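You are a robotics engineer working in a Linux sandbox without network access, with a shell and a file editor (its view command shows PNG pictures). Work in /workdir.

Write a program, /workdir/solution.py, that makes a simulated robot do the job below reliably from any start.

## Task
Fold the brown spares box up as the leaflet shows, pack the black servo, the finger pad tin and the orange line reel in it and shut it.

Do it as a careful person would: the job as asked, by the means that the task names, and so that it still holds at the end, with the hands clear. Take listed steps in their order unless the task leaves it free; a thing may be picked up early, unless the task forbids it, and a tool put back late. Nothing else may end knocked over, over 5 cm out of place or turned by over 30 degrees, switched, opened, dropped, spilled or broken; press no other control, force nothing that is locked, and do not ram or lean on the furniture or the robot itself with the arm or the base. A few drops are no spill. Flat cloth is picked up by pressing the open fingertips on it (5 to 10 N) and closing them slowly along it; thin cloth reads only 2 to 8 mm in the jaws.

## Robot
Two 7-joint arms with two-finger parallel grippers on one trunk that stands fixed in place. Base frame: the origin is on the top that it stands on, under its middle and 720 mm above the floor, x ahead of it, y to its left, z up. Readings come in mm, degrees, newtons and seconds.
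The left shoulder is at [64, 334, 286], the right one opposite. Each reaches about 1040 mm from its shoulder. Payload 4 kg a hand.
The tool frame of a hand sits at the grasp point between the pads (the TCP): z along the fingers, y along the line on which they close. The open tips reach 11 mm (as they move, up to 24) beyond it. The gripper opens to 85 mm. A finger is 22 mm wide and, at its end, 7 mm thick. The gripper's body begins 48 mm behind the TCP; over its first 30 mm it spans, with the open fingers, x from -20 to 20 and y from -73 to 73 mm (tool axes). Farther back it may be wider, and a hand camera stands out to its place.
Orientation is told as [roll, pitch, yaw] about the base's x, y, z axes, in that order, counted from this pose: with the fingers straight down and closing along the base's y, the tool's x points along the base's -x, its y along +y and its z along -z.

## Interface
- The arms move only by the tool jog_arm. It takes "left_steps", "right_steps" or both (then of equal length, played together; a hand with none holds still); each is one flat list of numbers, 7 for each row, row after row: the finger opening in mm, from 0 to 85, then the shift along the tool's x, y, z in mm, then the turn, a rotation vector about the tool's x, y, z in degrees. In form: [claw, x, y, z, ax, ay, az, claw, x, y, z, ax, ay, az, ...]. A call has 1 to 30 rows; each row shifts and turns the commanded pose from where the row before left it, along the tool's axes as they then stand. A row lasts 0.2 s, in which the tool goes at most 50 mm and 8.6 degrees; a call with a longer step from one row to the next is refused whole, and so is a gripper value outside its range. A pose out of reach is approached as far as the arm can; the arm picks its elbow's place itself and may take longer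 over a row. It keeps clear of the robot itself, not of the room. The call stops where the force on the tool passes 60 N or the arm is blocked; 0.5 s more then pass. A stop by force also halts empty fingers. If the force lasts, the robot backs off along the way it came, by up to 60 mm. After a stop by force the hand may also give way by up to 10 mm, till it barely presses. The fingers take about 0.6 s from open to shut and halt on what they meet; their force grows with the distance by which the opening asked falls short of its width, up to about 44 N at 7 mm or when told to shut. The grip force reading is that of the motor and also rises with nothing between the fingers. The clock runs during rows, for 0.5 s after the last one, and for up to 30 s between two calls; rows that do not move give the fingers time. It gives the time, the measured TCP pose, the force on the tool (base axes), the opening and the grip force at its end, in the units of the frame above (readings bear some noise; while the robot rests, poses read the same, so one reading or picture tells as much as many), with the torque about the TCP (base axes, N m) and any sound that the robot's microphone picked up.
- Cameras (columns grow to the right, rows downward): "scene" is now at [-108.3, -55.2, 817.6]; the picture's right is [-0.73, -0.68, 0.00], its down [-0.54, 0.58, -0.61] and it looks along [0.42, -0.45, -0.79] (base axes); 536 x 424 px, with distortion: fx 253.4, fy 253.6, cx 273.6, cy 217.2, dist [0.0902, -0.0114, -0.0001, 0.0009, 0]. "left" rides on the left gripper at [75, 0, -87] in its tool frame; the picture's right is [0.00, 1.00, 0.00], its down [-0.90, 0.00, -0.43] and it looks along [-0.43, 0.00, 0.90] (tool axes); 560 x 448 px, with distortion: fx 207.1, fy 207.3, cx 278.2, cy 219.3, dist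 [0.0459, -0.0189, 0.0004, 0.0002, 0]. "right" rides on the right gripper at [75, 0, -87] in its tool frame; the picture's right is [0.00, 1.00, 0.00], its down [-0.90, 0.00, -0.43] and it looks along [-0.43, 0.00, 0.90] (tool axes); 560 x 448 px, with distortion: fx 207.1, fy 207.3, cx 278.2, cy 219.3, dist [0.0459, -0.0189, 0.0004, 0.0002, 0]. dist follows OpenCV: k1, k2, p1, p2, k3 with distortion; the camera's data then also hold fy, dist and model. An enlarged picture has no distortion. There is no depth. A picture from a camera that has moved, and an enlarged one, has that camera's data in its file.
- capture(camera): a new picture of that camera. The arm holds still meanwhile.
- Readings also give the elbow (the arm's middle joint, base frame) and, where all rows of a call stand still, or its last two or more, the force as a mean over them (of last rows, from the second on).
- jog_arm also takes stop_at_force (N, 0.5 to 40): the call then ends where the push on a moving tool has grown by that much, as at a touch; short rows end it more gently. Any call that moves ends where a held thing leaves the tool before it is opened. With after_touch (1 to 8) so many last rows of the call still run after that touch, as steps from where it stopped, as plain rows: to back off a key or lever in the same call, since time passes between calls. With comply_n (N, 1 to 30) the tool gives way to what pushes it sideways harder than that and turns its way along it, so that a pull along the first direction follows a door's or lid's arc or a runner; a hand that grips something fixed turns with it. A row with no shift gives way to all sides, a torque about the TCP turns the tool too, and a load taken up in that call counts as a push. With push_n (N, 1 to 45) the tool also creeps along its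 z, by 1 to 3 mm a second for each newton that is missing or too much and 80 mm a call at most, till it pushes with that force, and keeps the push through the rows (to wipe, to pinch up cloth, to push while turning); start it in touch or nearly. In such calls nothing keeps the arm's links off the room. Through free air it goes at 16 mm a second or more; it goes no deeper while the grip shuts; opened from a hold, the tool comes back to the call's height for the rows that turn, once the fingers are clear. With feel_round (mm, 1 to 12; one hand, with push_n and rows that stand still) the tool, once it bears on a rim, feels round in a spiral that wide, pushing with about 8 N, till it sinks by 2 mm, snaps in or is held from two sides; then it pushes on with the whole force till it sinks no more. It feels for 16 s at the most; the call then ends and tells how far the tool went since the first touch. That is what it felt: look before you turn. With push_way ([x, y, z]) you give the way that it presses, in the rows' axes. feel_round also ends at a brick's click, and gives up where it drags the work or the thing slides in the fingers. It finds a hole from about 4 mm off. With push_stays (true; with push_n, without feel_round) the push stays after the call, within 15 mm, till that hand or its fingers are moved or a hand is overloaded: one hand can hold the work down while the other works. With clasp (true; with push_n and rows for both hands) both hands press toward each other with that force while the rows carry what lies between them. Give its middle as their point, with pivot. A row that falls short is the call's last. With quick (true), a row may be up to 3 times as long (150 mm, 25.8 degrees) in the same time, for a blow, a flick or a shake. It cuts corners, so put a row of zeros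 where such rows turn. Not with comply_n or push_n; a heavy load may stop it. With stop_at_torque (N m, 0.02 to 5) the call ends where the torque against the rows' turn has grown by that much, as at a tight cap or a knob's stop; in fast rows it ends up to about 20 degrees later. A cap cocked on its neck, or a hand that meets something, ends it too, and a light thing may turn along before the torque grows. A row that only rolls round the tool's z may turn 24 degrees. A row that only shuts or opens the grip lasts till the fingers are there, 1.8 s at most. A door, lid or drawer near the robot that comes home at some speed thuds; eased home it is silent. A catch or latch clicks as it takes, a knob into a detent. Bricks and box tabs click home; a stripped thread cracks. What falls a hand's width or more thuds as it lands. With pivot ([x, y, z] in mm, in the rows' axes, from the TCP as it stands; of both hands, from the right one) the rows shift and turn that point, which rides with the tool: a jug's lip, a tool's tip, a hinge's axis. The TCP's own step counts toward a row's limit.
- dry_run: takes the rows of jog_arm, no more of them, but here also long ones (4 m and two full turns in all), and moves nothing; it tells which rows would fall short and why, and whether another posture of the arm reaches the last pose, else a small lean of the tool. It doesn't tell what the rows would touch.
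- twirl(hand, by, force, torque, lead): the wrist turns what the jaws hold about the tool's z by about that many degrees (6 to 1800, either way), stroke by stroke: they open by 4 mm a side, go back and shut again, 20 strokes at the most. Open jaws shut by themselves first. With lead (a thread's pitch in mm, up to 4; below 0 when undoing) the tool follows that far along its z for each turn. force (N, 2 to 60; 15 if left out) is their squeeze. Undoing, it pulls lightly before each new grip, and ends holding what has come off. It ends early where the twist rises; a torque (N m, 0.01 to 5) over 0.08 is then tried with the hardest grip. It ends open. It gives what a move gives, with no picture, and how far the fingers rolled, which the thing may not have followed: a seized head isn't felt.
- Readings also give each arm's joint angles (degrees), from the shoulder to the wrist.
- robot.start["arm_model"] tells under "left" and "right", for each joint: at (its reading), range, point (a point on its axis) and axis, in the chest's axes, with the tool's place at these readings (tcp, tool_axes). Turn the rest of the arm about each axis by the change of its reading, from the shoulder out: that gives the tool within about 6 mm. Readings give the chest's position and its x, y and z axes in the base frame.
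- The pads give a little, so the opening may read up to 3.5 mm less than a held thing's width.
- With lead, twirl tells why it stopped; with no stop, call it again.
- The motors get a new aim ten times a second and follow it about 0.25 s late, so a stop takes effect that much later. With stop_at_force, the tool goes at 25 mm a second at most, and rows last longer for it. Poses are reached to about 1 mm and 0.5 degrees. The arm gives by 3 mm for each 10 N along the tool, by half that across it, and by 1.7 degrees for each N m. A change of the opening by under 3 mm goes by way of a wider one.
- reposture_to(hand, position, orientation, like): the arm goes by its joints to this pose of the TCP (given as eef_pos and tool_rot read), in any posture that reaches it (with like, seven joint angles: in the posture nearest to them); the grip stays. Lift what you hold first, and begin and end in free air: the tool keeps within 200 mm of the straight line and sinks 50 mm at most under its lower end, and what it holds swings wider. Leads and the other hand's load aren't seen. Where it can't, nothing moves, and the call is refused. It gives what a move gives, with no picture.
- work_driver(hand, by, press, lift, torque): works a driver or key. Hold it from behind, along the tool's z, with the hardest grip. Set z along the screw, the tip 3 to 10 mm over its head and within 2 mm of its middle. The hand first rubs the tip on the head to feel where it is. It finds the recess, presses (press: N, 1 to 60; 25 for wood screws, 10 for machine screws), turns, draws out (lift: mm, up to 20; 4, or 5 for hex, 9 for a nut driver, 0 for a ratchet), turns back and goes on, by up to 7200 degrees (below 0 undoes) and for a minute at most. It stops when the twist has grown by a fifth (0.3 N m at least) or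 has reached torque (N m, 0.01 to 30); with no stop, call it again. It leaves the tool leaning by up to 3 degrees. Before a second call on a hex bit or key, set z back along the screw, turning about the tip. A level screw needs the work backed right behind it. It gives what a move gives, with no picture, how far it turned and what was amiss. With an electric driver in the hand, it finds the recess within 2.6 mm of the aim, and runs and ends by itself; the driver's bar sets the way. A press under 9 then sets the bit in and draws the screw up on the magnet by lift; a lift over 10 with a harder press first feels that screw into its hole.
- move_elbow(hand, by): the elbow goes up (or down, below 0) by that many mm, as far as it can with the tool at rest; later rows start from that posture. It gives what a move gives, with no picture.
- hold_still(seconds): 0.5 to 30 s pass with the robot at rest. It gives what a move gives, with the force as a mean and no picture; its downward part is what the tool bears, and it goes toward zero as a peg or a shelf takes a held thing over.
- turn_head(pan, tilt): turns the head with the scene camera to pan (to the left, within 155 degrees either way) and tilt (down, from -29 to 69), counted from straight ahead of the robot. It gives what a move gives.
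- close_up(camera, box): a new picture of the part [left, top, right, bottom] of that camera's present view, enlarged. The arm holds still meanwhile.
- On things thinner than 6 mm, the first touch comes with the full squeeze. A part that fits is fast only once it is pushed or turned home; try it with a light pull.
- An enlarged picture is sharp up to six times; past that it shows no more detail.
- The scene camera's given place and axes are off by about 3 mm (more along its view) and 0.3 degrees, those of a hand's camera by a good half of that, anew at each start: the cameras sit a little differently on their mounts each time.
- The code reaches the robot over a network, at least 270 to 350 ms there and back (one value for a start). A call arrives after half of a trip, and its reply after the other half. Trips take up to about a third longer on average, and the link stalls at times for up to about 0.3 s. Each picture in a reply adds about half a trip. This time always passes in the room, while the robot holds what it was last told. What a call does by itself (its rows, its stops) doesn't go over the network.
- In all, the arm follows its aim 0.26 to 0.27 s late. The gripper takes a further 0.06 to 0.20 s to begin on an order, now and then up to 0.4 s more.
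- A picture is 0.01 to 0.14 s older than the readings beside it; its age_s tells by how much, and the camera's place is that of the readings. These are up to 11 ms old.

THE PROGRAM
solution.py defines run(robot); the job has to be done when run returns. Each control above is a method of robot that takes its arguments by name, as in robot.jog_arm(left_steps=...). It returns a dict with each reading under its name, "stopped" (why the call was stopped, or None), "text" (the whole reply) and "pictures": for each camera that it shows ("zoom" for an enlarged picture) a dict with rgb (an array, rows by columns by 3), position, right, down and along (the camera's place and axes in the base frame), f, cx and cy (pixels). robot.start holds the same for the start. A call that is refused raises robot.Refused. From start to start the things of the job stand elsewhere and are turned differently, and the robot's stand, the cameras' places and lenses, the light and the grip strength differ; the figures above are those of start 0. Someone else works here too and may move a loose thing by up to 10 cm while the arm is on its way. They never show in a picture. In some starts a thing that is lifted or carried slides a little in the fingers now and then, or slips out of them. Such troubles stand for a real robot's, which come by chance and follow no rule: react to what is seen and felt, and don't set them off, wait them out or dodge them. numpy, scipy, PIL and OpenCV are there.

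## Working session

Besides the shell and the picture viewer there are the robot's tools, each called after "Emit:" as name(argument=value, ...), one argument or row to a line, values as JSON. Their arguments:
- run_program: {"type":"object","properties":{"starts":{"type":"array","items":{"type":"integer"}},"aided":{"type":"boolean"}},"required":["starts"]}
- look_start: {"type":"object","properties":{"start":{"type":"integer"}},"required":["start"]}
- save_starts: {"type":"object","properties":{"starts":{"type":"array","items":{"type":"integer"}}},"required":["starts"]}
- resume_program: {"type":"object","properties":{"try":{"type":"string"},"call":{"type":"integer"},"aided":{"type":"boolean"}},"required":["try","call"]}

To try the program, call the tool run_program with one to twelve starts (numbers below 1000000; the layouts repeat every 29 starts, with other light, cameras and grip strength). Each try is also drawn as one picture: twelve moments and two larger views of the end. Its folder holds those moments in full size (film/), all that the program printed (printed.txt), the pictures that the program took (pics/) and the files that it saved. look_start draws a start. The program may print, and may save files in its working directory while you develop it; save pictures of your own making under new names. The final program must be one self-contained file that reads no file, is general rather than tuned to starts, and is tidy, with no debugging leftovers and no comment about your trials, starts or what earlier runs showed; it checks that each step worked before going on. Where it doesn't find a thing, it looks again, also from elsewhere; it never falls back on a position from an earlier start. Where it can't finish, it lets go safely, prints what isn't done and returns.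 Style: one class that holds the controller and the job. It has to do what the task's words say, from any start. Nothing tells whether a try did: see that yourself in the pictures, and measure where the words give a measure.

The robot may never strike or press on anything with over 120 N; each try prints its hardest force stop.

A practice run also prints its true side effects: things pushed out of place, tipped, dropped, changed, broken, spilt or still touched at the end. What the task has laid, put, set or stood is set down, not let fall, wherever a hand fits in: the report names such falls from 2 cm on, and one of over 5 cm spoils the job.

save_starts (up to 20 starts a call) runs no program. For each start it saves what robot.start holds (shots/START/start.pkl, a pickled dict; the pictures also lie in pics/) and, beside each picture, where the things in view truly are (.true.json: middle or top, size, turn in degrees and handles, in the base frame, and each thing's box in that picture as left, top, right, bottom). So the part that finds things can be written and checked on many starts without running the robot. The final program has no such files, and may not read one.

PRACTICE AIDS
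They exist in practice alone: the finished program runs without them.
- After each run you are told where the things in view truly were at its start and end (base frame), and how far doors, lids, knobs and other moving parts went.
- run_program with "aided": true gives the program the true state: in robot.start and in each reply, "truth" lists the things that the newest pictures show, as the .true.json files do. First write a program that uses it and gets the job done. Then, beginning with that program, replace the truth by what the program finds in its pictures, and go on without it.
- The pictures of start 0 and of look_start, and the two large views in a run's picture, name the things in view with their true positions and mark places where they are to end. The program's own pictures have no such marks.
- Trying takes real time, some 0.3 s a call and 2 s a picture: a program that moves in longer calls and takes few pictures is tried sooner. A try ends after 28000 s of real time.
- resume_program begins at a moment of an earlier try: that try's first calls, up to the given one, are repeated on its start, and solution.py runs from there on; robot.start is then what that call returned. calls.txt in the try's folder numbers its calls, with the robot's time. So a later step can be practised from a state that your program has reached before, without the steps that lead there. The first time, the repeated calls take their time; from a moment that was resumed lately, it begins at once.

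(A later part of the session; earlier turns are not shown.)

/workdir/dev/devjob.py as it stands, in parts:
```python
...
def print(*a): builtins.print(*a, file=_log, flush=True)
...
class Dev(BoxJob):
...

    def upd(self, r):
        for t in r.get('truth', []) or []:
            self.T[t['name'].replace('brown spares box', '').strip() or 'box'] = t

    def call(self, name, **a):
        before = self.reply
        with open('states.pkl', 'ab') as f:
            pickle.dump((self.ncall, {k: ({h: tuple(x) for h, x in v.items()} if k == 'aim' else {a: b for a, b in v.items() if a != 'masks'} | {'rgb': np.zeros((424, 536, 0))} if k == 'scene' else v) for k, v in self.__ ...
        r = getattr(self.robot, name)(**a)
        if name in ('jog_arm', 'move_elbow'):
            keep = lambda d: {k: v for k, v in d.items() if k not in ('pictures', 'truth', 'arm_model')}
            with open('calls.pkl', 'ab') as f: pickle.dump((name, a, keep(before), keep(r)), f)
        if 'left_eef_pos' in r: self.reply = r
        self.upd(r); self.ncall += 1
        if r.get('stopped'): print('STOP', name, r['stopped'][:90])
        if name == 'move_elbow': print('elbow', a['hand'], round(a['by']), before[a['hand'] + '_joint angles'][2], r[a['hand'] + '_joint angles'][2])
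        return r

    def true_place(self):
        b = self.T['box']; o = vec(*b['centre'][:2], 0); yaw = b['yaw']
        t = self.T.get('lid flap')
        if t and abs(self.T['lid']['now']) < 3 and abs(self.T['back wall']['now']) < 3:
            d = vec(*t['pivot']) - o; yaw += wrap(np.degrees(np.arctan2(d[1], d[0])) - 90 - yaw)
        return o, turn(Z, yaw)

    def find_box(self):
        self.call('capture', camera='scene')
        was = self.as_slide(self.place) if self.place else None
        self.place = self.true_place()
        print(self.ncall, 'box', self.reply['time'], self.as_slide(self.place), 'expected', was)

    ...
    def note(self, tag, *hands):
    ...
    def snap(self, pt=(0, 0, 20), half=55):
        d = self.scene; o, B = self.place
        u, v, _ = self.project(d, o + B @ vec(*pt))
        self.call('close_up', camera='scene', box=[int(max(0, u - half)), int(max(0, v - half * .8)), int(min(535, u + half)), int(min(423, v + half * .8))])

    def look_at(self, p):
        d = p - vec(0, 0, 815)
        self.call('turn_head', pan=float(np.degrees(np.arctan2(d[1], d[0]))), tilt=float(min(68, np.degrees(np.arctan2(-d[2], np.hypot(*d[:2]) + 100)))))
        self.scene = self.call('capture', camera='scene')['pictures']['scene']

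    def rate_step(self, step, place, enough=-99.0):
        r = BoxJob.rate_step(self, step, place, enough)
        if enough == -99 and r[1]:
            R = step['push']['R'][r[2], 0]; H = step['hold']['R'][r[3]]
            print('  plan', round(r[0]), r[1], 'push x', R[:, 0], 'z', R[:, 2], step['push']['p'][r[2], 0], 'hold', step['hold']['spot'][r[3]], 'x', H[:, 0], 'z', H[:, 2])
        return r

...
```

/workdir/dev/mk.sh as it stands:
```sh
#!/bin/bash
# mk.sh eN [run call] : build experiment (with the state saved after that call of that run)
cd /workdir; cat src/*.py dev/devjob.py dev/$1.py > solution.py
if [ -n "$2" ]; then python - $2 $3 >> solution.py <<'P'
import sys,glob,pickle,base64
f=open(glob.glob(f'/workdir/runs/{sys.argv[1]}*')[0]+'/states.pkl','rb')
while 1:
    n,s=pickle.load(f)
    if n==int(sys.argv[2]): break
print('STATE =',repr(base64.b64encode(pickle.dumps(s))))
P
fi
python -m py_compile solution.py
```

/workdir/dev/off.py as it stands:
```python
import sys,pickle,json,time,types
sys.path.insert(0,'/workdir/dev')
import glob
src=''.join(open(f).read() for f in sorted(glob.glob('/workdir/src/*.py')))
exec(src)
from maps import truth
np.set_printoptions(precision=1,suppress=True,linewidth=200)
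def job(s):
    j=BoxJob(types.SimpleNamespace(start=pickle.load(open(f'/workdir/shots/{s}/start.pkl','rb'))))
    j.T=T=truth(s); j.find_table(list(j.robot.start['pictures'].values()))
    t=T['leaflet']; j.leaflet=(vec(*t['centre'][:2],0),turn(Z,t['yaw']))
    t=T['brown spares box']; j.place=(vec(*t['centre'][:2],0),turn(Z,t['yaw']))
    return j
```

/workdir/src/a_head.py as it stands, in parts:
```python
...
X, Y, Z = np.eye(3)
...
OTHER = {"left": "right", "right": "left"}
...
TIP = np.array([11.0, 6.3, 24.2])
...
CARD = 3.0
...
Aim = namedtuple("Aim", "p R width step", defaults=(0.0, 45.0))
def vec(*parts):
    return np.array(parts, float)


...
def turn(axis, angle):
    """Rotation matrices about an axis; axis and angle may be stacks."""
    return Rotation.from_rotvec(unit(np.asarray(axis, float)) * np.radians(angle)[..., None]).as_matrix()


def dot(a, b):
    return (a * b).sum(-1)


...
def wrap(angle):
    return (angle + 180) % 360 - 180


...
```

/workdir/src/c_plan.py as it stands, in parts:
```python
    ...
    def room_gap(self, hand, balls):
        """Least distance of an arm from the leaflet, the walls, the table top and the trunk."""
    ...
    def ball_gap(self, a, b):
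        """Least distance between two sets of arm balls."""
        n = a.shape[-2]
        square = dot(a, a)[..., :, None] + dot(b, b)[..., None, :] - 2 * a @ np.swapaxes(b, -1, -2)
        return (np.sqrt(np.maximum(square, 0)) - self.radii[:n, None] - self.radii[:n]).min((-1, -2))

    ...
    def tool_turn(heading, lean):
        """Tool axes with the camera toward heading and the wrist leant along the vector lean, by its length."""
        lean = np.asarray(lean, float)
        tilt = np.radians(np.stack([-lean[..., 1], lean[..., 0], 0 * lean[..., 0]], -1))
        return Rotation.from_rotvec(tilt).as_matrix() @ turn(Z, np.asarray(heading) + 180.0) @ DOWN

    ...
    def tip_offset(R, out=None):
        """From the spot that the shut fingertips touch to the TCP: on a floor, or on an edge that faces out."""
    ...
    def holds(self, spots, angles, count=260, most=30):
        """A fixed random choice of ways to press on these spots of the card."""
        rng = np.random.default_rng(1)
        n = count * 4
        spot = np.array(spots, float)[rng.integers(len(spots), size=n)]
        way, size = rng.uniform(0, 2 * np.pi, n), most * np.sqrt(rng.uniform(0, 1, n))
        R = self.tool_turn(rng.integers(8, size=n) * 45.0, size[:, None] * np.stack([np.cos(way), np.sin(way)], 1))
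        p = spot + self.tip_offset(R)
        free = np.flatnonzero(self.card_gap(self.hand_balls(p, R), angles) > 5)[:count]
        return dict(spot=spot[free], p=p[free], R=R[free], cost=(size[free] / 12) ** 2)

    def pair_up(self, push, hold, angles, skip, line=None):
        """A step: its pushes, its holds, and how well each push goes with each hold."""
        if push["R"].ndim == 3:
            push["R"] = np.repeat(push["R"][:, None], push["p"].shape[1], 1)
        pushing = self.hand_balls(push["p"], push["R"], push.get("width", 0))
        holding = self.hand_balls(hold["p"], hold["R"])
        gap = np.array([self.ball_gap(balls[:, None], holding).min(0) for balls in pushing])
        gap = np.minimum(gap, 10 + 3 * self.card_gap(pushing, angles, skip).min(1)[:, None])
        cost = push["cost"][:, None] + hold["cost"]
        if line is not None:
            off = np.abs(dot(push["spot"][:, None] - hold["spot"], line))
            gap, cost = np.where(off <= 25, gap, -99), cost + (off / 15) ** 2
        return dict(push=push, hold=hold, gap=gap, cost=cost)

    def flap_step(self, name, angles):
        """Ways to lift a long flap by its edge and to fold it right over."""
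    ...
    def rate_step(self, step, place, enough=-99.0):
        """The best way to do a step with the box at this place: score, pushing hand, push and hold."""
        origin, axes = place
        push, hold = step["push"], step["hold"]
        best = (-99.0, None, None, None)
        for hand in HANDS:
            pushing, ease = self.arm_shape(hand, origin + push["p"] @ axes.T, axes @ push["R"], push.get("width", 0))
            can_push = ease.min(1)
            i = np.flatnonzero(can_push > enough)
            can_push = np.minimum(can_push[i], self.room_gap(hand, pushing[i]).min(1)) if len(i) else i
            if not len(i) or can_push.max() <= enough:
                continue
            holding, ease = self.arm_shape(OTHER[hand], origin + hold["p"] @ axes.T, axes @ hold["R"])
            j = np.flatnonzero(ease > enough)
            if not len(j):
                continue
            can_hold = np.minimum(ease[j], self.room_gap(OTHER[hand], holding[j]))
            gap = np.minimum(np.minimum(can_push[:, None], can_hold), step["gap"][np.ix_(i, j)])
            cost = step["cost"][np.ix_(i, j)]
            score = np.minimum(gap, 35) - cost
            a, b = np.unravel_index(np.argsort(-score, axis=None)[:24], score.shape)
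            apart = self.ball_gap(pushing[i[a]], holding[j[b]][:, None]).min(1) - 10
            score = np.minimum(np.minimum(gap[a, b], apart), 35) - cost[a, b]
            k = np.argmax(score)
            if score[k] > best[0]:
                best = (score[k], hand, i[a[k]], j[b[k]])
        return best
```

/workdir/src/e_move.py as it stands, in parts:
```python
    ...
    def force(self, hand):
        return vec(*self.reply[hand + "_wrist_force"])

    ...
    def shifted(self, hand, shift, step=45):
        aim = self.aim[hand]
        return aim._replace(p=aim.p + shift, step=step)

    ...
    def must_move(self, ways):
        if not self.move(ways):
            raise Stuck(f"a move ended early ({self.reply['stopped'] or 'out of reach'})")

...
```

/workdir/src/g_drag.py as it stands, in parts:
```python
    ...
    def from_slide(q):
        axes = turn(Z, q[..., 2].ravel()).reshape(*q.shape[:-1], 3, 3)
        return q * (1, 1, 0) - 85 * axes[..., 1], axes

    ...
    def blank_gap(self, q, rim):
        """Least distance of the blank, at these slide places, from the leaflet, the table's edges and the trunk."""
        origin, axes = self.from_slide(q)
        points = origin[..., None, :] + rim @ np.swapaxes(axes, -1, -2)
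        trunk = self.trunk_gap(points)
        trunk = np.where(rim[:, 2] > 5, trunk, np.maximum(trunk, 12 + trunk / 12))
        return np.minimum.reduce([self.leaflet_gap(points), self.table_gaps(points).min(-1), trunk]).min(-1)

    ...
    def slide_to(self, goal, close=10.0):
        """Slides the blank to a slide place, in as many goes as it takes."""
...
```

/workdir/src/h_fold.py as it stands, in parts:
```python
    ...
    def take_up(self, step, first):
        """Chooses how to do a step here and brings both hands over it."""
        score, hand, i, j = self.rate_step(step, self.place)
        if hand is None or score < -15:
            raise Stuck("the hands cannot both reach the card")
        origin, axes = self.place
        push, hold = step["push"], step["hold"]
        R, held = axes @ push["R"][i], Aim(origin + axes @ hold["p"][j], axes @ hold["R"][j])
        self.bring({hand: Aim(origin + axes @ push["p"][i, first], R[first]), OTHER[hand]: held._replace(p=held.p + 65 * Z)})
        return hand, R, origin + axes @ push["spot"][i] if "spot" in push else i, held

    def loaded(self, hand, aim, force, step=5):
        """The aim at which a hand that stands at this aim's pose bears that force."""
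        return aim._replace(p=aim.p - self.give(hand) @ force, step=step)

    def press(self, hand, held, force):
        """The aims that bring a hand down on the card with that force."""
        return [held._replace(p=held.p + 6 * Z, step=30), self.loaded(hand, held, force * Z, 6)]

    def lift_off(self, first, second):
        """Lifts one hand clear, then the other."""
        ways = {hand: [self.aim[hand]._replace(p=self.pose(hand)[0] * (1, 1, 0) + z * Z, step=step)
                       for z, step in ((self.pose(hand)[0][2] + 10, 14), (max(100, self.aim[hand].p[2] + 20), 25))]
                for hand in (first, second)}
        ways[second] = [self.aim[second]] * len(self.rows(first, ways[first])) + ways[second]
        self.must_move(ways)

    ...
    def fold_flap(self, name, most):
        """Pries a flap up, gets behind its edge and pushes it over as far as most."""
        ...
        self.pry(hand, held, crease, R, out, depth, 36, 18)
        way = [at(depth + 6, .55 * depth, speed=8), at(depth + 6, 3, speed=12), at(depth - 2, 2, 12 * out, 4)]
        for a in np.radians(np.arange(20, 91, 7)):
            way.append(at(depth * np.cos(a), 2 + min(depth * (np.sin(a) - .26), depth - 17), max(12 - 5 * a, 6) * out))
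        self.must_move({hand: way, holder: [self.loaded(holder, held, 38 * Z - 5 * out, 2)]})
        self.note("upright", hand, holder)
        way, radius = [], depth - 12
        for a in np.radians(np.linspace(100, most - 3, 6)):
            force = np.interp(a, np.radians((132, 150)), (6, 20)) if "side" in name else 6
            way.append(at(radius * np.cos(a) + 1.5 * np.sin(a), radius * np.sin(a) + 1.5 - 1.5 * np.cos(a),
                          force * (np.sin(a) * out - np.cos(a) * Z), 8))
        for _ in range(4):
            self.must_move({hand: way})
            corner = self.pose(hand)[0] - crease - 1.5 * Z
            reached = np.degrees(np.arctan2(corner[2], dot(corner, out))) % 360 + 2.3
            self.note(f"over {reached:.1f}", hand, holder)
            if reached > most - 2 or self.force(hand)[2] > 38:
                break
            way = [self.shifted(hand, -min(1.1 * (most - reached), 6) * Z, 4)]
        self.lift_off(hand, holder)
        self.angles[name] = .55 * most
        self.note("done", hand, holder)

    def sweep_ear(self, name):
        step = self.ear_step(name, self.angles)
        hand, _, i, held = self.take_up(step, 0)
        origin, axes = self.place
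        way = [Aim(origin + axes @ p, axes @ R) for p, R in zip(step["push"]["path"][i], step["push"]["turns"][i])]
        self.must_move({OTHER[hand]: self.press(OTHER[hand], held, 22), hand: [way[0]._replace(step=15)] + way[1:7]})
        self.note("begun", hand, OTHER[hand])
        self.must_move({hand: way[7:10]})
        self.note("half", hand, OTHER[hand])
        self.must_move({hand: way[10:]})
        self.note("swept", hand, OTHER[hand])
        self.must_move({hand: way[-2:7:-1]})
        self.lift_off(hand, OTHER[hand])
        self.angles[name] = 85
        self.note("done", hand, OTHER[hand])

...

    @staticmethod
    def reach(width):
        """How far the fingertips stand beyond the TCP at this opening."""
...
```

```bash
cd /workdir
python - <<'P'
s=open('/workdir/dev/devjob.py').read()
a=s.index('    def upd('); b=s.index('    def call(')
s=s[:a]+'''    def upd(self, r):
        new = {t['name'].replace('brown spares box', '').strip() or 'box': t for t in r.get('truth', []) or []}
        self.T.update(new)
        if 'box' in new:
            b = new['box']; o = vec(*b['centre'][:2], 0); yaw = b['yaw']; t = new.get('lid flap')
            if t and abs(self.T['lid']['now']) < 3 and abs(self.T['back wall']['now']) < 3:
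                d = vec(*t['pivot']) - o; yaw += wrap(np.degrees(np.arctan2(d[1], d[0])) - 90 - yaw)
            self.tp = o, turn(Z, yaw)

'''+s[b:]
a=s.index('    def true_place('); b=s.index('    def find_box(')
s=s[:a]+'''    def true_place(self):
        return self.tp if hasattr(self, 'tp') else (vec(*self.T['box']['centre'][:2], 0), turn(Z, self.T['box']['yaw']))

'''+s[b:]
s=s.replace("H = step['hold']['R'][r[3]]","H = step['hold']['R'][r[3], 0]")
open('/workdir/dev/devjob.py','w').write(s)

s=open('/workdir/src/c_plan.py').read()
s=s.replace('''        return dict(spot=spot[free], p=p[free], R=R[free], cost=(size[free] / 12) ** 2)''',
'''        return dict(spot=spot[free], p=p[free, None], R=R[free, None], cost=(size[free] / 12) ** 2)''')
s=s.replace("gap = np.array([self.ball_gap(balls[:, None], holding).min(0) for balls in pushing])","gap = np.array([self.ball_gap(balls, holding).min(1) for balls in pushing])")
s=s.replace('''            j = np.flatnonzero(ease > enough)
            if not len(j):
                continue
            can_hold = np.minimum(ease[j], self.room_gap(OTHER[hand], holding[j]))''','''            j = np.flatnonzero(ease.min(1) > enough)
            if not len(j):
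                continue
            can_hold = np.minimum(ease[j], self.room_gap(OTHER[hand], holding[j])).min(1)''')
s=s.replace("holding[j[b]][:, None]).min(1) - 10","holding[j[b]]).min(1) - 10")
s=s.replace('''    def rate_step(''','''    def on_lid(self, R, station, tilt, reach):
        """Where the TCP is when the tips touch the lid, which tilts forward from the upright back wall."""
        tilt = np.radians(tilt)[..., None]
        along, outward = np.cos(tilt) * Z - np.sin(tilt) * Y, np.cos(tilt) * Y + np.sin(tilt) * Z
        corners = np.swapaxes(R @ (TIP * [(1, 1, 1), (1, -1, 1), (-1, 1, 1), (-1, -1, 1)]).T, -1, -2)
        middle = -R[..., 2] * TIP[2]
        sunk = dot(corners + middle[..., None, :], outward[..., None, :]).min(-1)
        return vec(0, 96.5, 50.9) + station * X + reach[..., None] * along + (1.5 - sunk)[..., None] * outward + middle

    def lid_step(self, angles):
        """Ways for one hand to raise the lid and bring it over while the other holds the floor, then guides the flap."""
        flip, aside, back = np.array(list(itertools.product((-90, 90), (-24, -12, 0, 12, 24), (0, 12, 24, 36)))).T
        rise, tilt = np.arange(0, 86, 5.0), np.arange(0, 71, 7.0)
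        leans = aside[:, None, None] * X[:2] + np.outer(back, np.r_[0 * rise, np.minimum(tilt / 42, 1)])[..., None] * Y[:2] + Y[:2]
        R = self.tool_turn(np.repeat(flip, leans.shape[1]), leans.reshape(-1, 2)).reshape(*leans.shape[:2], 3, 3)
        arc = np.stack([0 * rise, 99 + 232.5 * np.cos(np.radians(rise)),
                        232.5 * np.sin(np.radians(rise)) + np.interp(rise, (25, 55), (8, -28))], 1)
        path = np.concatenate([arc + self.tip_offset(R[:, :len(rise)], Y),
                               self.on_lid(R[:, len(rise):], 0, tilt, np.interp(tilt, (0, 28, 70), (165, 150, 90)))], 1)
        keys = [0, 0, 9, 18, 24, 24, 28, 28]
        push = dict(R=R[:, keys], p=path[:, keys] + np.outer((1, 0, 0, 0, 0, 0, 0, 0), (0, 42, 62)), path=path, turns=R,
                    cost=(aside / 14) ** 2 + (back / 24) ** 2)
        flip, aside, ahead = np.array(list(itertools.product((-90, 90), (-24, -12, 0, 12, 24), (16, 23, 30)))).T
        leans = aside[:, None, None] * X[:2] - np.c_[np.outer(ahead, [1] * 6), np.tile((1, 13), (len(ahead), 1))][..., None] * Y[:2]
        R = self.tool_turn(np.repeat(flip, 8), leans.reshape(-1, 2)).reshape(-1, 8, 3, 3)
        spot = (-69 + .9 * ahead)[:, None] * Y + CARD * Z
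        p = np.concatenate([spot[:, None] + self.tip_offset(R[:, :6]) + np.outer((0, 0, 0, 0, 0, 1), (0, -75, 62)),
                            vec((0, -128, 59), (0, -82, 59)) + self.tip_offset(R[:, 6:], -Y)], 1)
        hold = dict(spot=spot, p=p, R=R, cost=(aside / 14) ** 2 + (ahead / 24) ** 2)
        return self.pair_up(push, hold, angles, ["lid flap"])

    def rate_step(''')
open('/workdir/src/c_plan.py','w').write(s)

s=open('/workdir/src/h_fold.py').read()
s=s.replace('''Aim(origin + axes @ hold["p"][j], axes @ hold["R"][j])''','''Aim(origin + axes @ hold["p"][j, 0], axes @ hold["R"][j, 0])''')
s=s.replace('''        return hand, R, origin + axes @ push["spot"][i] if "spot" in push else i, held''','''        self.chosen = i, j
        return hand, R, origin + axes @ push["spot"][i] if "spot" in push else i, held''')
s=s.replace('''            force = np.interp(a, np.radians((132, 150)), (6, 20)) if "side" in name else 6''','''            force = np.interp(a, np.radians((132, 150)), (6, 20)) if "side" in name else 6''')
s=s.replace('''    @staticmethod
    def reach(width):''','''    def shut_lid(self):
        step = self.lid_step(self.angles)
        hand, _, i, held = self.take_up(step, 0)
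        holder, (origin, axes), j = OTHER[hand], self.place, self.chosen[1]
        back = axes[:, 1]
        way = [Aim(origin + axes @ p, axes @ R, 0, 12) for p, R in zip(step["push"]["path"][i], step["push"]["turns"][i])]
        guide = [Aim(origin + axes @ p, axes @ R, 0, 15) for p, R in zip(step["hold"]["p"][j], step["hold"]["R"][j])]
        self.must_move({holder: self.press(holder, held, 28), hand: [way[0]._replace(p=way[0].p + 42 * back, step=20)]})
        self.note("down", hand, holder)
        for a, b in ((0, 1), (1, 4), (4, 8), (8, 13), (13, 19), (19, 22), (22, 25)):
            self.must_move({hand: way[a:b]})
            self.note(f"raise {b}", hand, holder)
        self.must_move({holder: [held._replace(p=held.p + 3 * Z, step=6), held._replace(p=held.p - 66 * held.R[:, 2], step=20), guide[5], guide[6]]})
        self.note("holder out", hand, holder)
        for aim in way[25:]:
            self.must_move({hand: [aim]})
            self.note("over", hand, holder)
        R = step["push"]["turns"][i, -1]

        def lid_at(tilt, force):
            return self.loaded(hand, Aim(origin + axes @ self.on_lid(R, 0, np.array(tilt), np.array(90.0)), axes @ R), force * Z, 3)

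        self.must_move({holder: [self.loaded(holder, guide[6]._replace(p=guide[6].p + 26 * back), -2 * back)], hand: [lid_at(70, 3)]})
        self.note("tuck", hand, holder)
        self.must_move({holder: [self.loaded(holder, guide[7], -3 * back)]})
        self.note("tuck", hand, holder)
        for tilt, away in ((74, 0), (78, 0), (82, 4), (85, 25), (90, 25)):
            self.must_move({hand: [lid_at(tilt, 6)], holder: [self.loaded(holder, guide[7]._replace(p=guide[7].p - away * back), -3 * back)]})
            self.note(f"lower {tilt}", hand, holder)
            if self.force(hand)[2] > 22: break
        self.lift_off(hand, holder)
        self.note("done", hand, holder)

    @staticmethod
    def reach(width):''')
open('/workdir/src/h_fold.py','w').write(s)
P
cat > /tmp/w.py <<'P'
import sys; sys.path.insert(0,'/workdir/dev')
from off import *
j=job(17)
j.angles={n:90 for n in ('left side','right side','front wall','wall top','inner wall','right front ear','left front ear','right lid wing','left lid wing')}
j.angles.update({'right back ear':80,'left back ear':80,'lid flap':58})
A=dict(j.angles)
st=j.lid_step(A); print(st['gap'].max(), (st['gap']>5).mean())
rim=j.rim(A,45)
q=np.array(list(itertools.product(range(220,520,40),range(-280,160,40),range(0,360,15))),float)
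q=q[j.blank_gap(q,rim)>10]; print(len(q))
t=time.time(); res=[]
for x in q:
    r=j.rate_step(st,j.from_slide(x),0)
    if r[0]>0: res.append((r[0],x,r))
res.sort(key=lambda r:-r[0]); print(len(res))
for r in res[:8]: print(r[1],r[2])
print([ (r[1],round(r[0])) for r in res if 30<=r[1][2]<=60][:12])
print(time.time()-t, j.rate_step(st,(vec(440,-214,0),turn(Z,45))))
P
python /tmp/w.py
```

```text
68.40242091387728 0.8008333333333333
574
138
[340. 120.  15.] (np.float64(29.474159999523916), 'left', np.int64(34), np.int64(7))
[340.  80. 195.] (np.float64(28.152676510121395), 'right', np.int64(30), np.int64(3))
[340. 120. 195.] (np.float64(28.152676510121026), 'right', np.int64(30), np.int64(3))
[300.  40.   0.] (np.float64(28.046366509203267), 'left', np.int64(34), np.int64(10))
[300.  80.   0.] (np.float64(28.046366509203267), 'left', np.int64(34), np.int64(10))
[300. 120.   0.] (np.float64(28.046366509203267), 'left', np.int64(34), np.int64(10))
[300.   0.   0.] (np.float64(28.031199011026587), 'left', np.int64(34), np.int64(10))
[420. -40.  30.] (np.float64(27.854643812851826), 'left', np.int64(14), np.int64(3))
[(array([420., -40.,  30.]), 28), (array([380., -40.,  30.]), 26), (array([380.,   0.,  30.]), 26), (array([380.,  40.,  30.]), 26), (array([380., -80.,  45.]), 20), (array([ 340., -120.,   45.]), 14), (array([420., -80.,  30.]), 12), (array([380., -80.,  30.]), 11), (array([340.,  80.,  30.]), 10), (array([340., -80.,  30.]), 10), (array([300., -80.,  45.]), 9), (array([340., -80.,  45.]), 8)]
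8.981208562850952 (np.float64(-8.777822112176876), 'left', np.int64(25), np.int64(21))
```

```bash
cd /workdir && sed -i 's/max(100, self.aim\[hand\].p\[2\] + 20)/max(100, self.pose(hand)[0][2] + 55)/' src/h_fold.py && cat > dev/e12.py <<'P'
def run(robot):
    j = Dev(robot); j.nh = 1
    try:
        if 'Fake' not in str(type(robot)): j.find_box()
        j.angles.pop('right lid wing'); j.angles['lid flap'] = 58
        j.fold_flap('right lid wing', 178)
        j.slide_to(vec(380, -80, 45))
        j.nh = 2
        j.shut_lid()
        j.call('hold_still', seconds=10); j.note('later')
        j.look_at(j.place[0]); j.snap((0, 0, 20), 60); j.note('end')
    except Exception:
        print(traceback.format_exc())
P
dev/mk.sh e12 037 280 && python dev/fake.py 17 440,-214,45| cut -c1-150 | sed 's/e\[0 0 0\] F\[0 0 0\]//g; s/| box.*//'
```

```text
  plan 18 right push x [ 1.  0. -0.] z [-0.   0.2 -1. ] [152.4 209.   26.2] hold [-32.5 214.    3. ] x [-0.9 -0.  -0.4] z [ 0.4 -0.2 -0.9]
284 16 down: r tip[148.7 214.   -0.9]  | RBE0 RS0 FW0 LFE0 WT0 RLW0 IW0 RFE0 
285 18 push: r tip[133.  214.3  -1.3]  |  
286 21 pried: r tip[117.9 214.3  20.4]  |  
287 26 upright: r tip[ 89.2 214.1  27.4]  |  
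288 28 over 181.4: r tip[ 61.5 214.    3.4]  |  
289 31 done: r tip[ 61.5 214.   76.3]  |  
293 41 pinched: r tip[ 91.5 -45.   26. ]  |  
294 42 slid: r tip[143.8   7.2  26. ]  |  
box 45.000000000000014 [380. -80.  45.]
  plan 20 left push x [-0. -1.  0.] z [ 0.4 -0.  -0.9] [ -9.8 384.9  94.9] hold [  0.  -54.6   3. ] x [ 0.  -1.  -0.3] z [ 0.2  0.3 -0.9]
299 55 down: l tip[  0.  384.5  10.7]  r tip[ -2.5 -54.7  -9.5]  |  
300 57 raise 1: l tip[  0.  342.5  10.7]  r tip[ -2.5 -54.7  -9.5]  |  
301 59 raise 4: l tip[  0.  334.6  70.9]  r tip[ -2.5 -54.7  -9.5]  |  
302 61 raise 8: l tip[  0.  300.5 132.1]  r tip[ -2.5 -54.7  -9.5]  |  
303 64 raise 13: l tip[  0.  226.3 176.1]  r tip[ -2.5 -54.7  -9.5]  |  
304 68 raise 19: l tip[  0.  109.  215.9]  r tip[ -2.5 -54.7  -9.5]  |  
305 70 raise 22: l tip[  0.   52.4 198.6]  r tip[ -2.5 -54.7  -9.5]  |  
306 72 raise 25: l tip[  0.   15.4 152.8]  r tip[ -2.5 -54.7  -9.5]  |  
307 76 holder out: l tip[  0.   15.4 152.8]  r tip[   0.  -139.    60.5]  |  
308 77 over: l tip[  0.   10.4 134.8]  r tip[   0.  -139.    60.5]  |  
309 78 over: l tip[  0.    8.5 117.1]  r tip[   0.  -139.    60.5]  |  
310 79 over: l tip[  0.    9.4 100.3]  r tip[   0.  -139.    60.5]  |  
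311 81 over: l tip[ 0.  13.6 86.2]  r tip[   0.  -139.    60.5]  |  
312 83 tuck: l tip[-0.3 13.6 84.5]  r tip[  -0.  -111.7   60.5]  |  
313 84 tuck: l tip[-0.3 13.6 84.5]  r tip[ -0.  -90.9  62.7]  |  
314 86 lower 74: l tip[-0.6 11.5 77.7]  r tip[ -0.  -90.9  62.7]  |  
315 87 lower 78: l tip[-0.6  9.8 72.5]  r tip[ -0.  -90.9  62.7]  |  
316 89 lower 82: l tip[-0.6  8.3 67.1]  r tip[ -0.  -94.9  62.7]  |  
317 90 lower 85: l tip[-0.6  7.5 63. ]  r tip[  -0.  -115.9   62.7]  |  
318 92 lower 90: l tip[-0.6  6.5 56. ]  r tip[  -0.  -115.9   62.7]  |  
319 94 done: l tip[ -0.6   6.5 111. ]  r tip[  -0.  -115.9  117.7]  |  
320 94 later: |  
323 94 end: |  
 2.0377821922302246
```

Emit:
resume_program(
  try="037_start17",
  call=280,
  aided=true,
)

```text
start 17: the program ran to its end; ended at 720 s after 50 calls; force stops 0; side effects: none; picture: runs/038_start17/film.png
truly, at the start (base frame, mm): brown spares box middle [259.0, 289.0, 2.0], turned 17.0 degrees; black servo middle [91.0, -174.0, 10.0], turned -64.0 degrees; brown spares box inside top [258.0, 291.0, 3.0], turned 17.0 degrees; finger pad tin middle [96.0, 142.0, 10.0], turned 12.0 degrees; orange line reel middle [238.0, -94.0, 10.0], turned 108.0 degrees; leaflet middle [530.0, 357.0, 133.0], turned -88.0 degrees; brown spares box right lid wing middle [288.0, 551.0, 2.0], turned to 0.0 degrees (shut 90.0, open 0.0); brown spares box inner wall middle [311.0, 121.0, 2.0], turned to 0.0 degrees (shut 90.0, open 0.0); brown spares box right back ear middle [333.0, 439.0, 2.0], turned to 0.0 degrees (shut 90.0, open 0.0); brown spares box wall top middle [303.0, 147.0, 2.0], turned to -0.0 degrees (shut 90.0, open 0.0); brown spares box front wall middle [295.0, 173.0, 2.0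], turned to -0.0 degrees (shut 90.0, open 0.0); brown spares box right front ear middle [406.0, 207.0, 2.0], turned to -0.0 degrees (shut 90.0, open 0.0); brown spares box left front ear middle [185.0, 138.0, 2.0], turned to -0.0 degrees (shut 90.0, open 0.0); brown spares box right side middle [370.0, 324.0, 2.0], turned to 0.0 degrees (shut 90.0, open 0.0); brown spares box lid middle [188.0, 516.0, 2.0], turned to 0.0 degrees (shut 90.0, open 0.0); brown spares box back wall middle [223.0, 405.0, 2.0], turned to -0.0 degrees (shut 90.0, open 0.0)
truly, at the end (base frame, mm): brown spares box middle [442.0, -140.0, 2.0], turned 45.0 degrees; black servo middle [416.0, -121.0, 13.0], turned -60.0 degrees; brown spares box inside top [440.0, -139.0, 3.0], turned 45.0 degrees; finger pad tin middle [442.0, -194.0, 13.0], turned 166.0 degrees; orange line reel middle [495.0, -136.0, 13.0], turned -63.0 degrees; brown spares box wall top middle [508.0, -206.0, 51.0], turned to 80.5 degrees (shut 90.0, open 0.0); brown spares box front wall middle [510.0, -208.0, 26.0], turned to 89.5 degrees (shut 90.0, open 0.0); brown spares box inner wall middle [505.0, -203.0, 28.0], turned to 98.6 degrees (shut 90.0, open 0.0); brown spares box left side middle [377.0, -205.0, 26.0], turned to 89.7 degrees (shut 90.0, open 0.0); brown spares box left back ear middle [325.0, -116.0, 26.0], turned to 77.2 degrees (shut 90.0, open 0.0); brown spares box right side middle [506.0, -75.0, 26.0], turned to 89.8 degrees (shut 90.0, open 0.0); brown spares box right back ear middle [418.0, -25.0, 26.0], turned to 80.8 degrees (shut 90.0, open 0.0); brown spares box back wall middle [355.0, -54.0, 2.0], turned to -0.0 degrees (shut 90.0, open 0.0); brown spares box lid middle [279.0, 21.0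, 40.0], turned to 25.0 degrees (shut 90.0, open 0.0); brown spares box left lid wing middle [221.0, -45.0, 59.0], turned to 86.8 degrees (shut 90.0, open 0.0); brown spares box lid flap middle [219.0, 81.0, 99.0], turned to 59.4 degrees (shut 90.0, open 0.0)
truly, parts that move: brown spares box right lid wing turns from 90 (shut) to 0 (open) degrees: 0 at the start, 0 to 172 on the way, 99.5 at the end; brown spares box inner wall turns from 90 (shut) to 0 (open) degrees: 0 at the start, 0 to 98.7 on the way, 98.6 at the end; brown spares box right back ear turns from 90 (shut) to 0 (open) degrees: 0 at the start, 0 to 81.1 on the way, 80.8 at the end; brown spares box wall top turns from 90 (shut) to 0 (open) degrees: -0 at the start, -0 to 80.5 on the way, 80.5 at the end; brown spares box front wall turns from 90 (shut) to 0 (open) degrees: -0 at the start, -0 to 89.5 on the way, 89.5 at the end; brown spares box right front ear turns from 90 (shut) to 0 (open) degrees: -0 at the start, -0 to -0 on the way, -0 at the end; brown spares box left front ear turns from 90 (shut) to 0 (open) degrees: -0 at the start, -0 to -0 on the way, -0 at the end; brown spares box right side turns from 90 (shut) to 0 (open) degrees: 0 at the start, 0 to 90 on the way, 89.8 at the end
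```

```bash
cd /workdir && cat $(ls -d runs/*|tail -1)/log.txt | cut -c1-190
```

```text
281 box 600.9 [ 378.9 -152.9   45. ] expected [ 379.8 -154.1   42.3]
  plan 18 right push x [ 1.  0. -0.] z [-0.   0.2 -1. ] [152.4 209.   26.2] hold [-32.5 214.    3. ] x [-0.9 -0.  -0.4] z [ 0.4 -0.2 -0.9]
elbow left 51 -31.6 -15.2
286 622 down: r tip[150.  214.2   0.4] e[2 0 1] F[-3  0  6] | LF59
287 624 push: r tip[138.6 214.6   0.4] e[10  0  5] F[11 -1  7] | 
288 627 pried: r tip[132.  214.3  22.2] e[13 -1  5] F[19  0  4] | RLW33
289 632 upright: r tip[ 98.2 213.8  25.6] e[ 5 -1  0] F[6 1 0] | RLW92
290 634 over 173.3: r tip[ 68.7 213.5   6.3] e[ 3 -1  3] F[ 4  0 10] | RLW172
291 635 over 173.9: r tip[ 68.7 213.5   6. ] e[ 3 -1  8] F[ 0  1 21] | 
292 637 over 174.1: r tip[ 68.7 213.5   5.9] e[ 3 -1 13] F[-1  1 29] | 
293 638 over 174.6: r tip[ 68.6 213.4   5.7] e[ 3 -1 17] F[-4  1 38] | 
294 641 done: r tip[ 66.3 212.4  75.5] e[-2 -1 -1] F[0 0 1] | RLW100
298 652 pinched: r tip[ 91.  -46.3  23.6] e[ 0 -1 -2] F[0 0 0] | 
299 653 slid: r tip[145.    3.4  23.5] e[ 1 -2 -2] F[1 0 0] |  | box [53. 50.] 0.1 
302 box 656.5 [380.8 -80.   45.1] expected [380. -80.  45.]
  plan 20 left push x [-0. -1.  0.] z [ 0.4 -0.  -0.9] [ -9.8 384.9  94.9] hold [  0.  -54.6   3. ] x [ 0.  -1.  -0.3] z [ 0.2  0.3 -0.9]
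elbow left 47 44.5 25.9
306 669 down: l tip[  2.3 384.5   7.5] e[ 2  0 -3] F[0 0 0] r tip[ -1.7 -55.1   5.1] e[ 2 -3 12] F[-3  2 27] | 
307 671 raise 1: l tip[  1.  341.3  11.4] e[ 1 -1  1] F[-1  2  9] r tip[ -1.6 -55.1   5.1] e[ 2 -3 12] F[-3  1 26] | LF88
308 673 raise 4: l tip[  0.  335.8  66.9] e[ 0  1 -4] F[1 1 0] r tip[ -1.6 -55.2   5.1] e[ 2 -3 12] F[-3  0 26] | lid7 LF76
309 676 raise 8: l tip[  0.6 301.8 128.8] e[ 1  1 -3] F[0 3 1] r tip[ -1.6 -55.2   5.1] e[ 2 -3 12] F[-1  1 26] | lid20 LF86
310 678 raise 13: l tip[ -0.7 228.2 174.7] e[-1  2 -1] F[-1  2  3] r tip[ -1.6 -55.3   5.1] e[ 2 -3 12] F[-3  0 27] | lid56 LF94
311 682 raise 19: l tip[  1.  111.  212.4] e[ 1  2 -3] F[0 0 0] r tip[ -1.4 -55.3   5.1] e[ 2 -3 12] F[-2  1 26] | lid25
312 684 raise 22: l tip[  0.8  54.5 195.9] e[ 1  2 -3] F[1 0 0] r tip[ -1.4 -55.3   5.1] e[ 2 -3 12] F[-3  1 28] | 
313 686 raise 25: l tip[  0.5  17.5 150. ] e[ 0  2 -3] F[-1  1  1] r tip[ -1.4 -55.3   5.1] e[ 2 -3 12] F[-1  2 26] | 
314 689 holder out: l tip[  0.5  17.3 150. ] e[ 0  2 -3] F[ 1 -1  0] r tip[  -0.5 -141.2   60.4] e[-1 -2  0] F[0 0 0] | 
315 690 over: l tip[  0.9  12.3 131.5] e[ 1  2 -3] F[-1  0 -1] r tip[  -0.1 -140.9   60.4] e[ 0 -2  0] F[ 0  0 -1] | 
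316 692 over: l tip[  1.5   9.8 114.6] e[ 2  1 -2] F[0 0 0] r tip[  -0.1 -140.9   60.4] e[ 0 -2  0] F[0 0 0] | 
317 693 over: l tip[ 1.2 11.3 98.5] e[ 1  2 -2] F[0 0 0] r tip[  -0.2 -140.8   60.4] e[ 0 -2  0] F[-1  0  1] | 
318 694 over: l tip[ 0.2 15.4 82.9] e[ 0  2 -3] F[ 0 -1  0] r tip[  -0.2 -141.    60.4] e[ 0 -2  0] F[-1  0  0] | 
319 696 tuck: l tip[ 1.  16.1 81.1] e[ 1  2 -3] F[1 1 1] r tip[  -0.4 -112.7   60.4] e[-1 -1  0] F[-1  1  0] | 
320 698 tuck: l tip[ 0.9 16.  81.2] e[ 1  2 -3] F[0 0 0] r tip[  0.2 -92.1  62.1] e[ 0 -1  0] F[0 1 0] | 
321 699 lower 74: l tip[-0.4 14.8 76.2] e[-1  2 -1] F[0 1 1] r tip[  0.2 -91.7  62.3] e[ 0 -1  0] F[0 0 0] | 
322 700 lower 78: l tip[ 0.3 13.7 70. ] e[ 0  3 -2] F[-1  0  0] r tip[  0.2 -91.7  62.2] e[ 0 -1  0] F[ 0 -1  0] | 
323 702 lower 82: l tip[ 1.  11.6 64.6] e[ 1  2 -2] F[0 0 0] r tip[  0.4 -95.5  62.1] e[ 0 -1  0] F[0 0 0] | 
324 703 lower 85: l tip[-0.2 11.  60.1] e[ 0  2 -3] F[ 0 -1  0] r tip[  -1.  -116.7   62.2] e[-1 -1  0] F[0 0 0] | 
325 705 lower 90: l tip[ 1.2 10.3 52.8] e[ 1  3 -3] F[0 0 0] r tip[  -1.  -116.5   62.3] e[-1 -1  0] F[ 0 -1  0] | 
326 707 done: l tip[  3.6  13.7 104.2] e[ 2  3 -4] F[-1  0  0] r tip[  -1.7 -117.6  116.5] e[-1 -1 -1] F[0 0 0] | 
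327 718 later: | 
330 719 end: | LF59
```

```bash
cd /workdir
python - <<'P'
s=open('/workdir/src/c_plan.py').read()
a=s.index('    def lid_step('); b=s.index('    def rate_step(')
s=s[:a]+'''    def lid_step(self, angles):
        """Ways for one hand to raise the back wall by a wing and to push the lid over from behind,
        while the other holds the floor and then guides the flap."""
        side, flip, aside, back = np.array(list(itertools.product((-1, 1), (-90, 90), (-20, 0, 20), (9, 22, 34)))).T
        rise, tilt = np.radians(np.linspace(0, 84, 13)), vec(-8, 0, 11, 22, 33, 44, 53, 62, 70)
        leans = np.zeros((len(side), 29, 2))
        leans[:, :14, 1] = np.linspace(back - 9, -24, 14).T
        leans[:, 14:] = np.c_[aside, back][:, None]
        R = self.tool_turn(np.repeat(flip, 29), leans.reshape(-1, 2)).reshape(-1, 29, 3, 3)
        pads = np.stack([0 * rise, 96.5 + 180 * np.cos(rise) - 28 * np.sin(rise), 1.5 + 180 * np.sin(rise) + 28 * np.cos(rise)], 1)
        lift = pads + 87.5 * side[:, None, None] * X - 11 * R[:, :13, :, 2]
        behind = vec((0, 215, 250), (0, 300, 215), (0, 305, 105), (0, 260, 135), (0, 213, 171), (0, 158, 193))
        path = np.concatenate([lift, lift[:, -1:] + 55 * Z, behind + self.tip_offset(R[:, 14:20], Y),
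                               self.on_lid(R[:, 20:], tilt, np.interp(tilt, (-8, 0, 44, 70), (140, 115, 130, 90)))], 1)
        keys = [0, 0, 6, 13, 15, 16, 21, 25, 25, 28, 28]
        push = dict(R=R[:, keys], p=path[:, keys] + np.outer(np.arange(11) == 0, 60 * Z), path=path, turns=R,
                    width=36.0 * (np.arange(11) < 4), cost=(aside / 14) ** 2 + (back / 24) ** 2)
        flip, aside, ahead = np.array(list(itertools.product((-90, 90), (-24, -12, 0, 12, 24), (20, 26, 32)))).T
        leans = aside[:, None, None] * X[:2] - np.c_[np.outer(ahead, [1] * 9), np.tile((1, 13), (len(ahead), 1))][..., None] * Y[:2]
        R = self.tool_turn(np.repeat(flip, 11), leans.reshape(-1, 2)).reshape(-1, 11, 3, 3)
        spot = (-74 + ahead)[:, None] * Y + CARD * Z
        p = np.concatenate([spot[:, None] + self.tip_offset(R[:, :9]) + np.outer(np.arange(9) == 8, (0, -75, 62)),
                            vec((0, -128, 59), (0, -82, 59)) + self.tip_offset(R[:, 9:], -Y)], 1)
        hold = dict(spot=spot, p=p, R=R, cost=(aside / 14) ** 2 + (ahead / 24) ** 2)
        return self.pair_up(push, hold, angles, ["lid flap", "right lid wing", "left lid wing"])

'''+s[b:]
s=s.replace("def on_lid(self, R, station, tilt, reach):","def on_lid(self, R, tilt, reach):").replace("vec(0, 96.5, 50.9) + station * X + reach","vec(0, 96.5, 50.9) + reach")
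open('/workdir/src/c_plan.py','w').write(s)

s=open('/workdir/src/h_fold.py').read()
a=s.index('        self.must_move({holder: self.press(holder, held, 28)'); b=s.index('        R = step["push"]["turns"][i, -1]')
s=s[:a]+'''        self.must_move({holder: self.press(holder, held, 28), hand: [self.aim[hand]._replace(width=36)] * 2 + [way[0]._replace(width=36)]})
        self.must_move({hand: [way[0]]})
        self.note("pinched", hand, holder)
        for a, b in ((1, 3), (3, 6), (6, 10), (10, 13)):
            self.must_move({hand: way[a:b]})
            self.note(f"raise {b}", hand)
        self.must_move({hand: [way[12]] * 8})
        self.must_move({hand: [way[12]._replace(width=30)]})
        self.note("let go", hand)
        self.must_move({hand: [way[13]._replace(width=30, step=30)] + [aim._replace(step=40) for aim in way[14:17]]})
        self.note("behind", hand)
        for a, b in ((17, 19), (19, 21), (21, 22), (22, 24), (24, 26)):
            self.must_move({hand: way[a:b]})
            self.note(f"push {b}", hand)
        self.must_move({holder: [held._replace(p=held.p + 3 * Z, step=6), held._replace(p=held.p - 66 * held.R[:, 2], step=20), guide[8], guide[9]]})
        self.note("holder out", hand, holder)
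        for aim in way[26:]:
            self.must_move({hand: [aim]})
            self.note("over", hand)
'''+s[b:]
s=s.replace("self.on_lid(R, 0, np.array(tilt)","self.on_lid(R, np.array(tilt)").replace("guide[7]","guide[10]").replace("guide[6]","guide[9]")
s=s.replace('''        self.must_move({hand: way[10:]})
        self.note("swept", hand, OTHER[hand])''','''        self.must_move({hand: way[10:] + way[-1:] * 14})
        self.note("swept", hand, OTHER[hand])''')
s=s.replace('''        self.note("begun", hand, OTHER[hand])
        self.must_move({hand: way[7:10]})
        self.note("half", hand, OTHER[hand])
        self.must_move({hand: way[10:] +''','''        self.must_move({hand: way[7:] +''')
s=s.replace('''            if reached > most - 2 or self.force(hand)[2] > 38:
                break
            way = [self.shifted(hand, -min(1.1 * (most - reached), 6) * Z, 4)]
''','''            if reached > most - 2 or self.force(hand)[2] > 38:
                break
            way = [self.shifted(hand, -min(1.1 * (most - reached), 6) * Z, 4)]
        if "wing" in name:
            self.must_move({hand: [self.aim[hand]] * 10})
''')
open('/workdir/src/h_fold.py','w').write(s)
P
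cat > /tmp/w.py <<'P'
import sys; sys.path.insert(0,'/workdir/dev')
from off import *
j=job(17)
j.angles={n:90 for n in ('left side','right side','front wall','wall top','inner wall','right front ear','left front ear','right lid wing','left lid wing')}
j.angles.update({'right back ear':80,'left back ear':80,'lid flap':58})
A=dict(j.angles)
st=j.lid_step(A); print(st['gap'].max(), (st['gap']>5).mean())
B={k:v for k,v in A.items() if 'lid' not in k}
steps=[j.flap_step('right lid wing',B), j.flap_step('left lid wing',{**B,'right lid wing':90}), j.flap_step('lid flap',{**B,'right lid wing':90,'left lid wing':90})]
rim=j.rim(A,45)
q=np.array(list(itertools.product(range(220,520,40),range(-280,160,40),range(0,360,15))),float)
q=q[j.blank_gap(q,rim)>10]; print(len(q))
t=time.time(); res=[]
for x in q:
    r=j.rate_step(st,j.from_slide(x),0)
    if r[0]>0: res.append((r[0],x,r))
res.sort(key=lambda r:-r[0]); print(len(res))
for r in [r for r in res if 15<=r[1][2]<=75][:14]: print(r[1],round(r[0]),r[2][1],[round(j.rate_step(s,j.from_slide(r[1]))[0]) for s in steps])
P
python /tmp/w.py
```

```text
69.27543722368111 0.8092592592592592
574
70
[340.  40.  15.] 17 left [-26, 15, 26]
[340.  80.  15.] 16 left [-27, 18, 26]
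[340.   0.  15.] 15 left [-25, 8, 26]
[340. 120.  15.] 14 left [-29, 20, 27]
[340. -40.  15.] 12 left [-11, 6, 26]
[300. 120.  15.] 10 left [-2, 19, 19]
[300.  80.  15.] 7 left [-2, 19, 19]
[300. -40.  15.] 7 left [10, 3, 18]
[300.   0.  15.] 6 left [7, 7, 18]
[300.  40.  15.] 5 left [3, 8, 18]
[ 260. -120.   30.] 4 left [12, -11, 20]
[340. -80.  60.] 4 left [21, 19, 25]
[380.   0.  30.] 2 left [-4, -7, 18]
[ 300. -200.   60.] 2 left [26, 5, -11]
```

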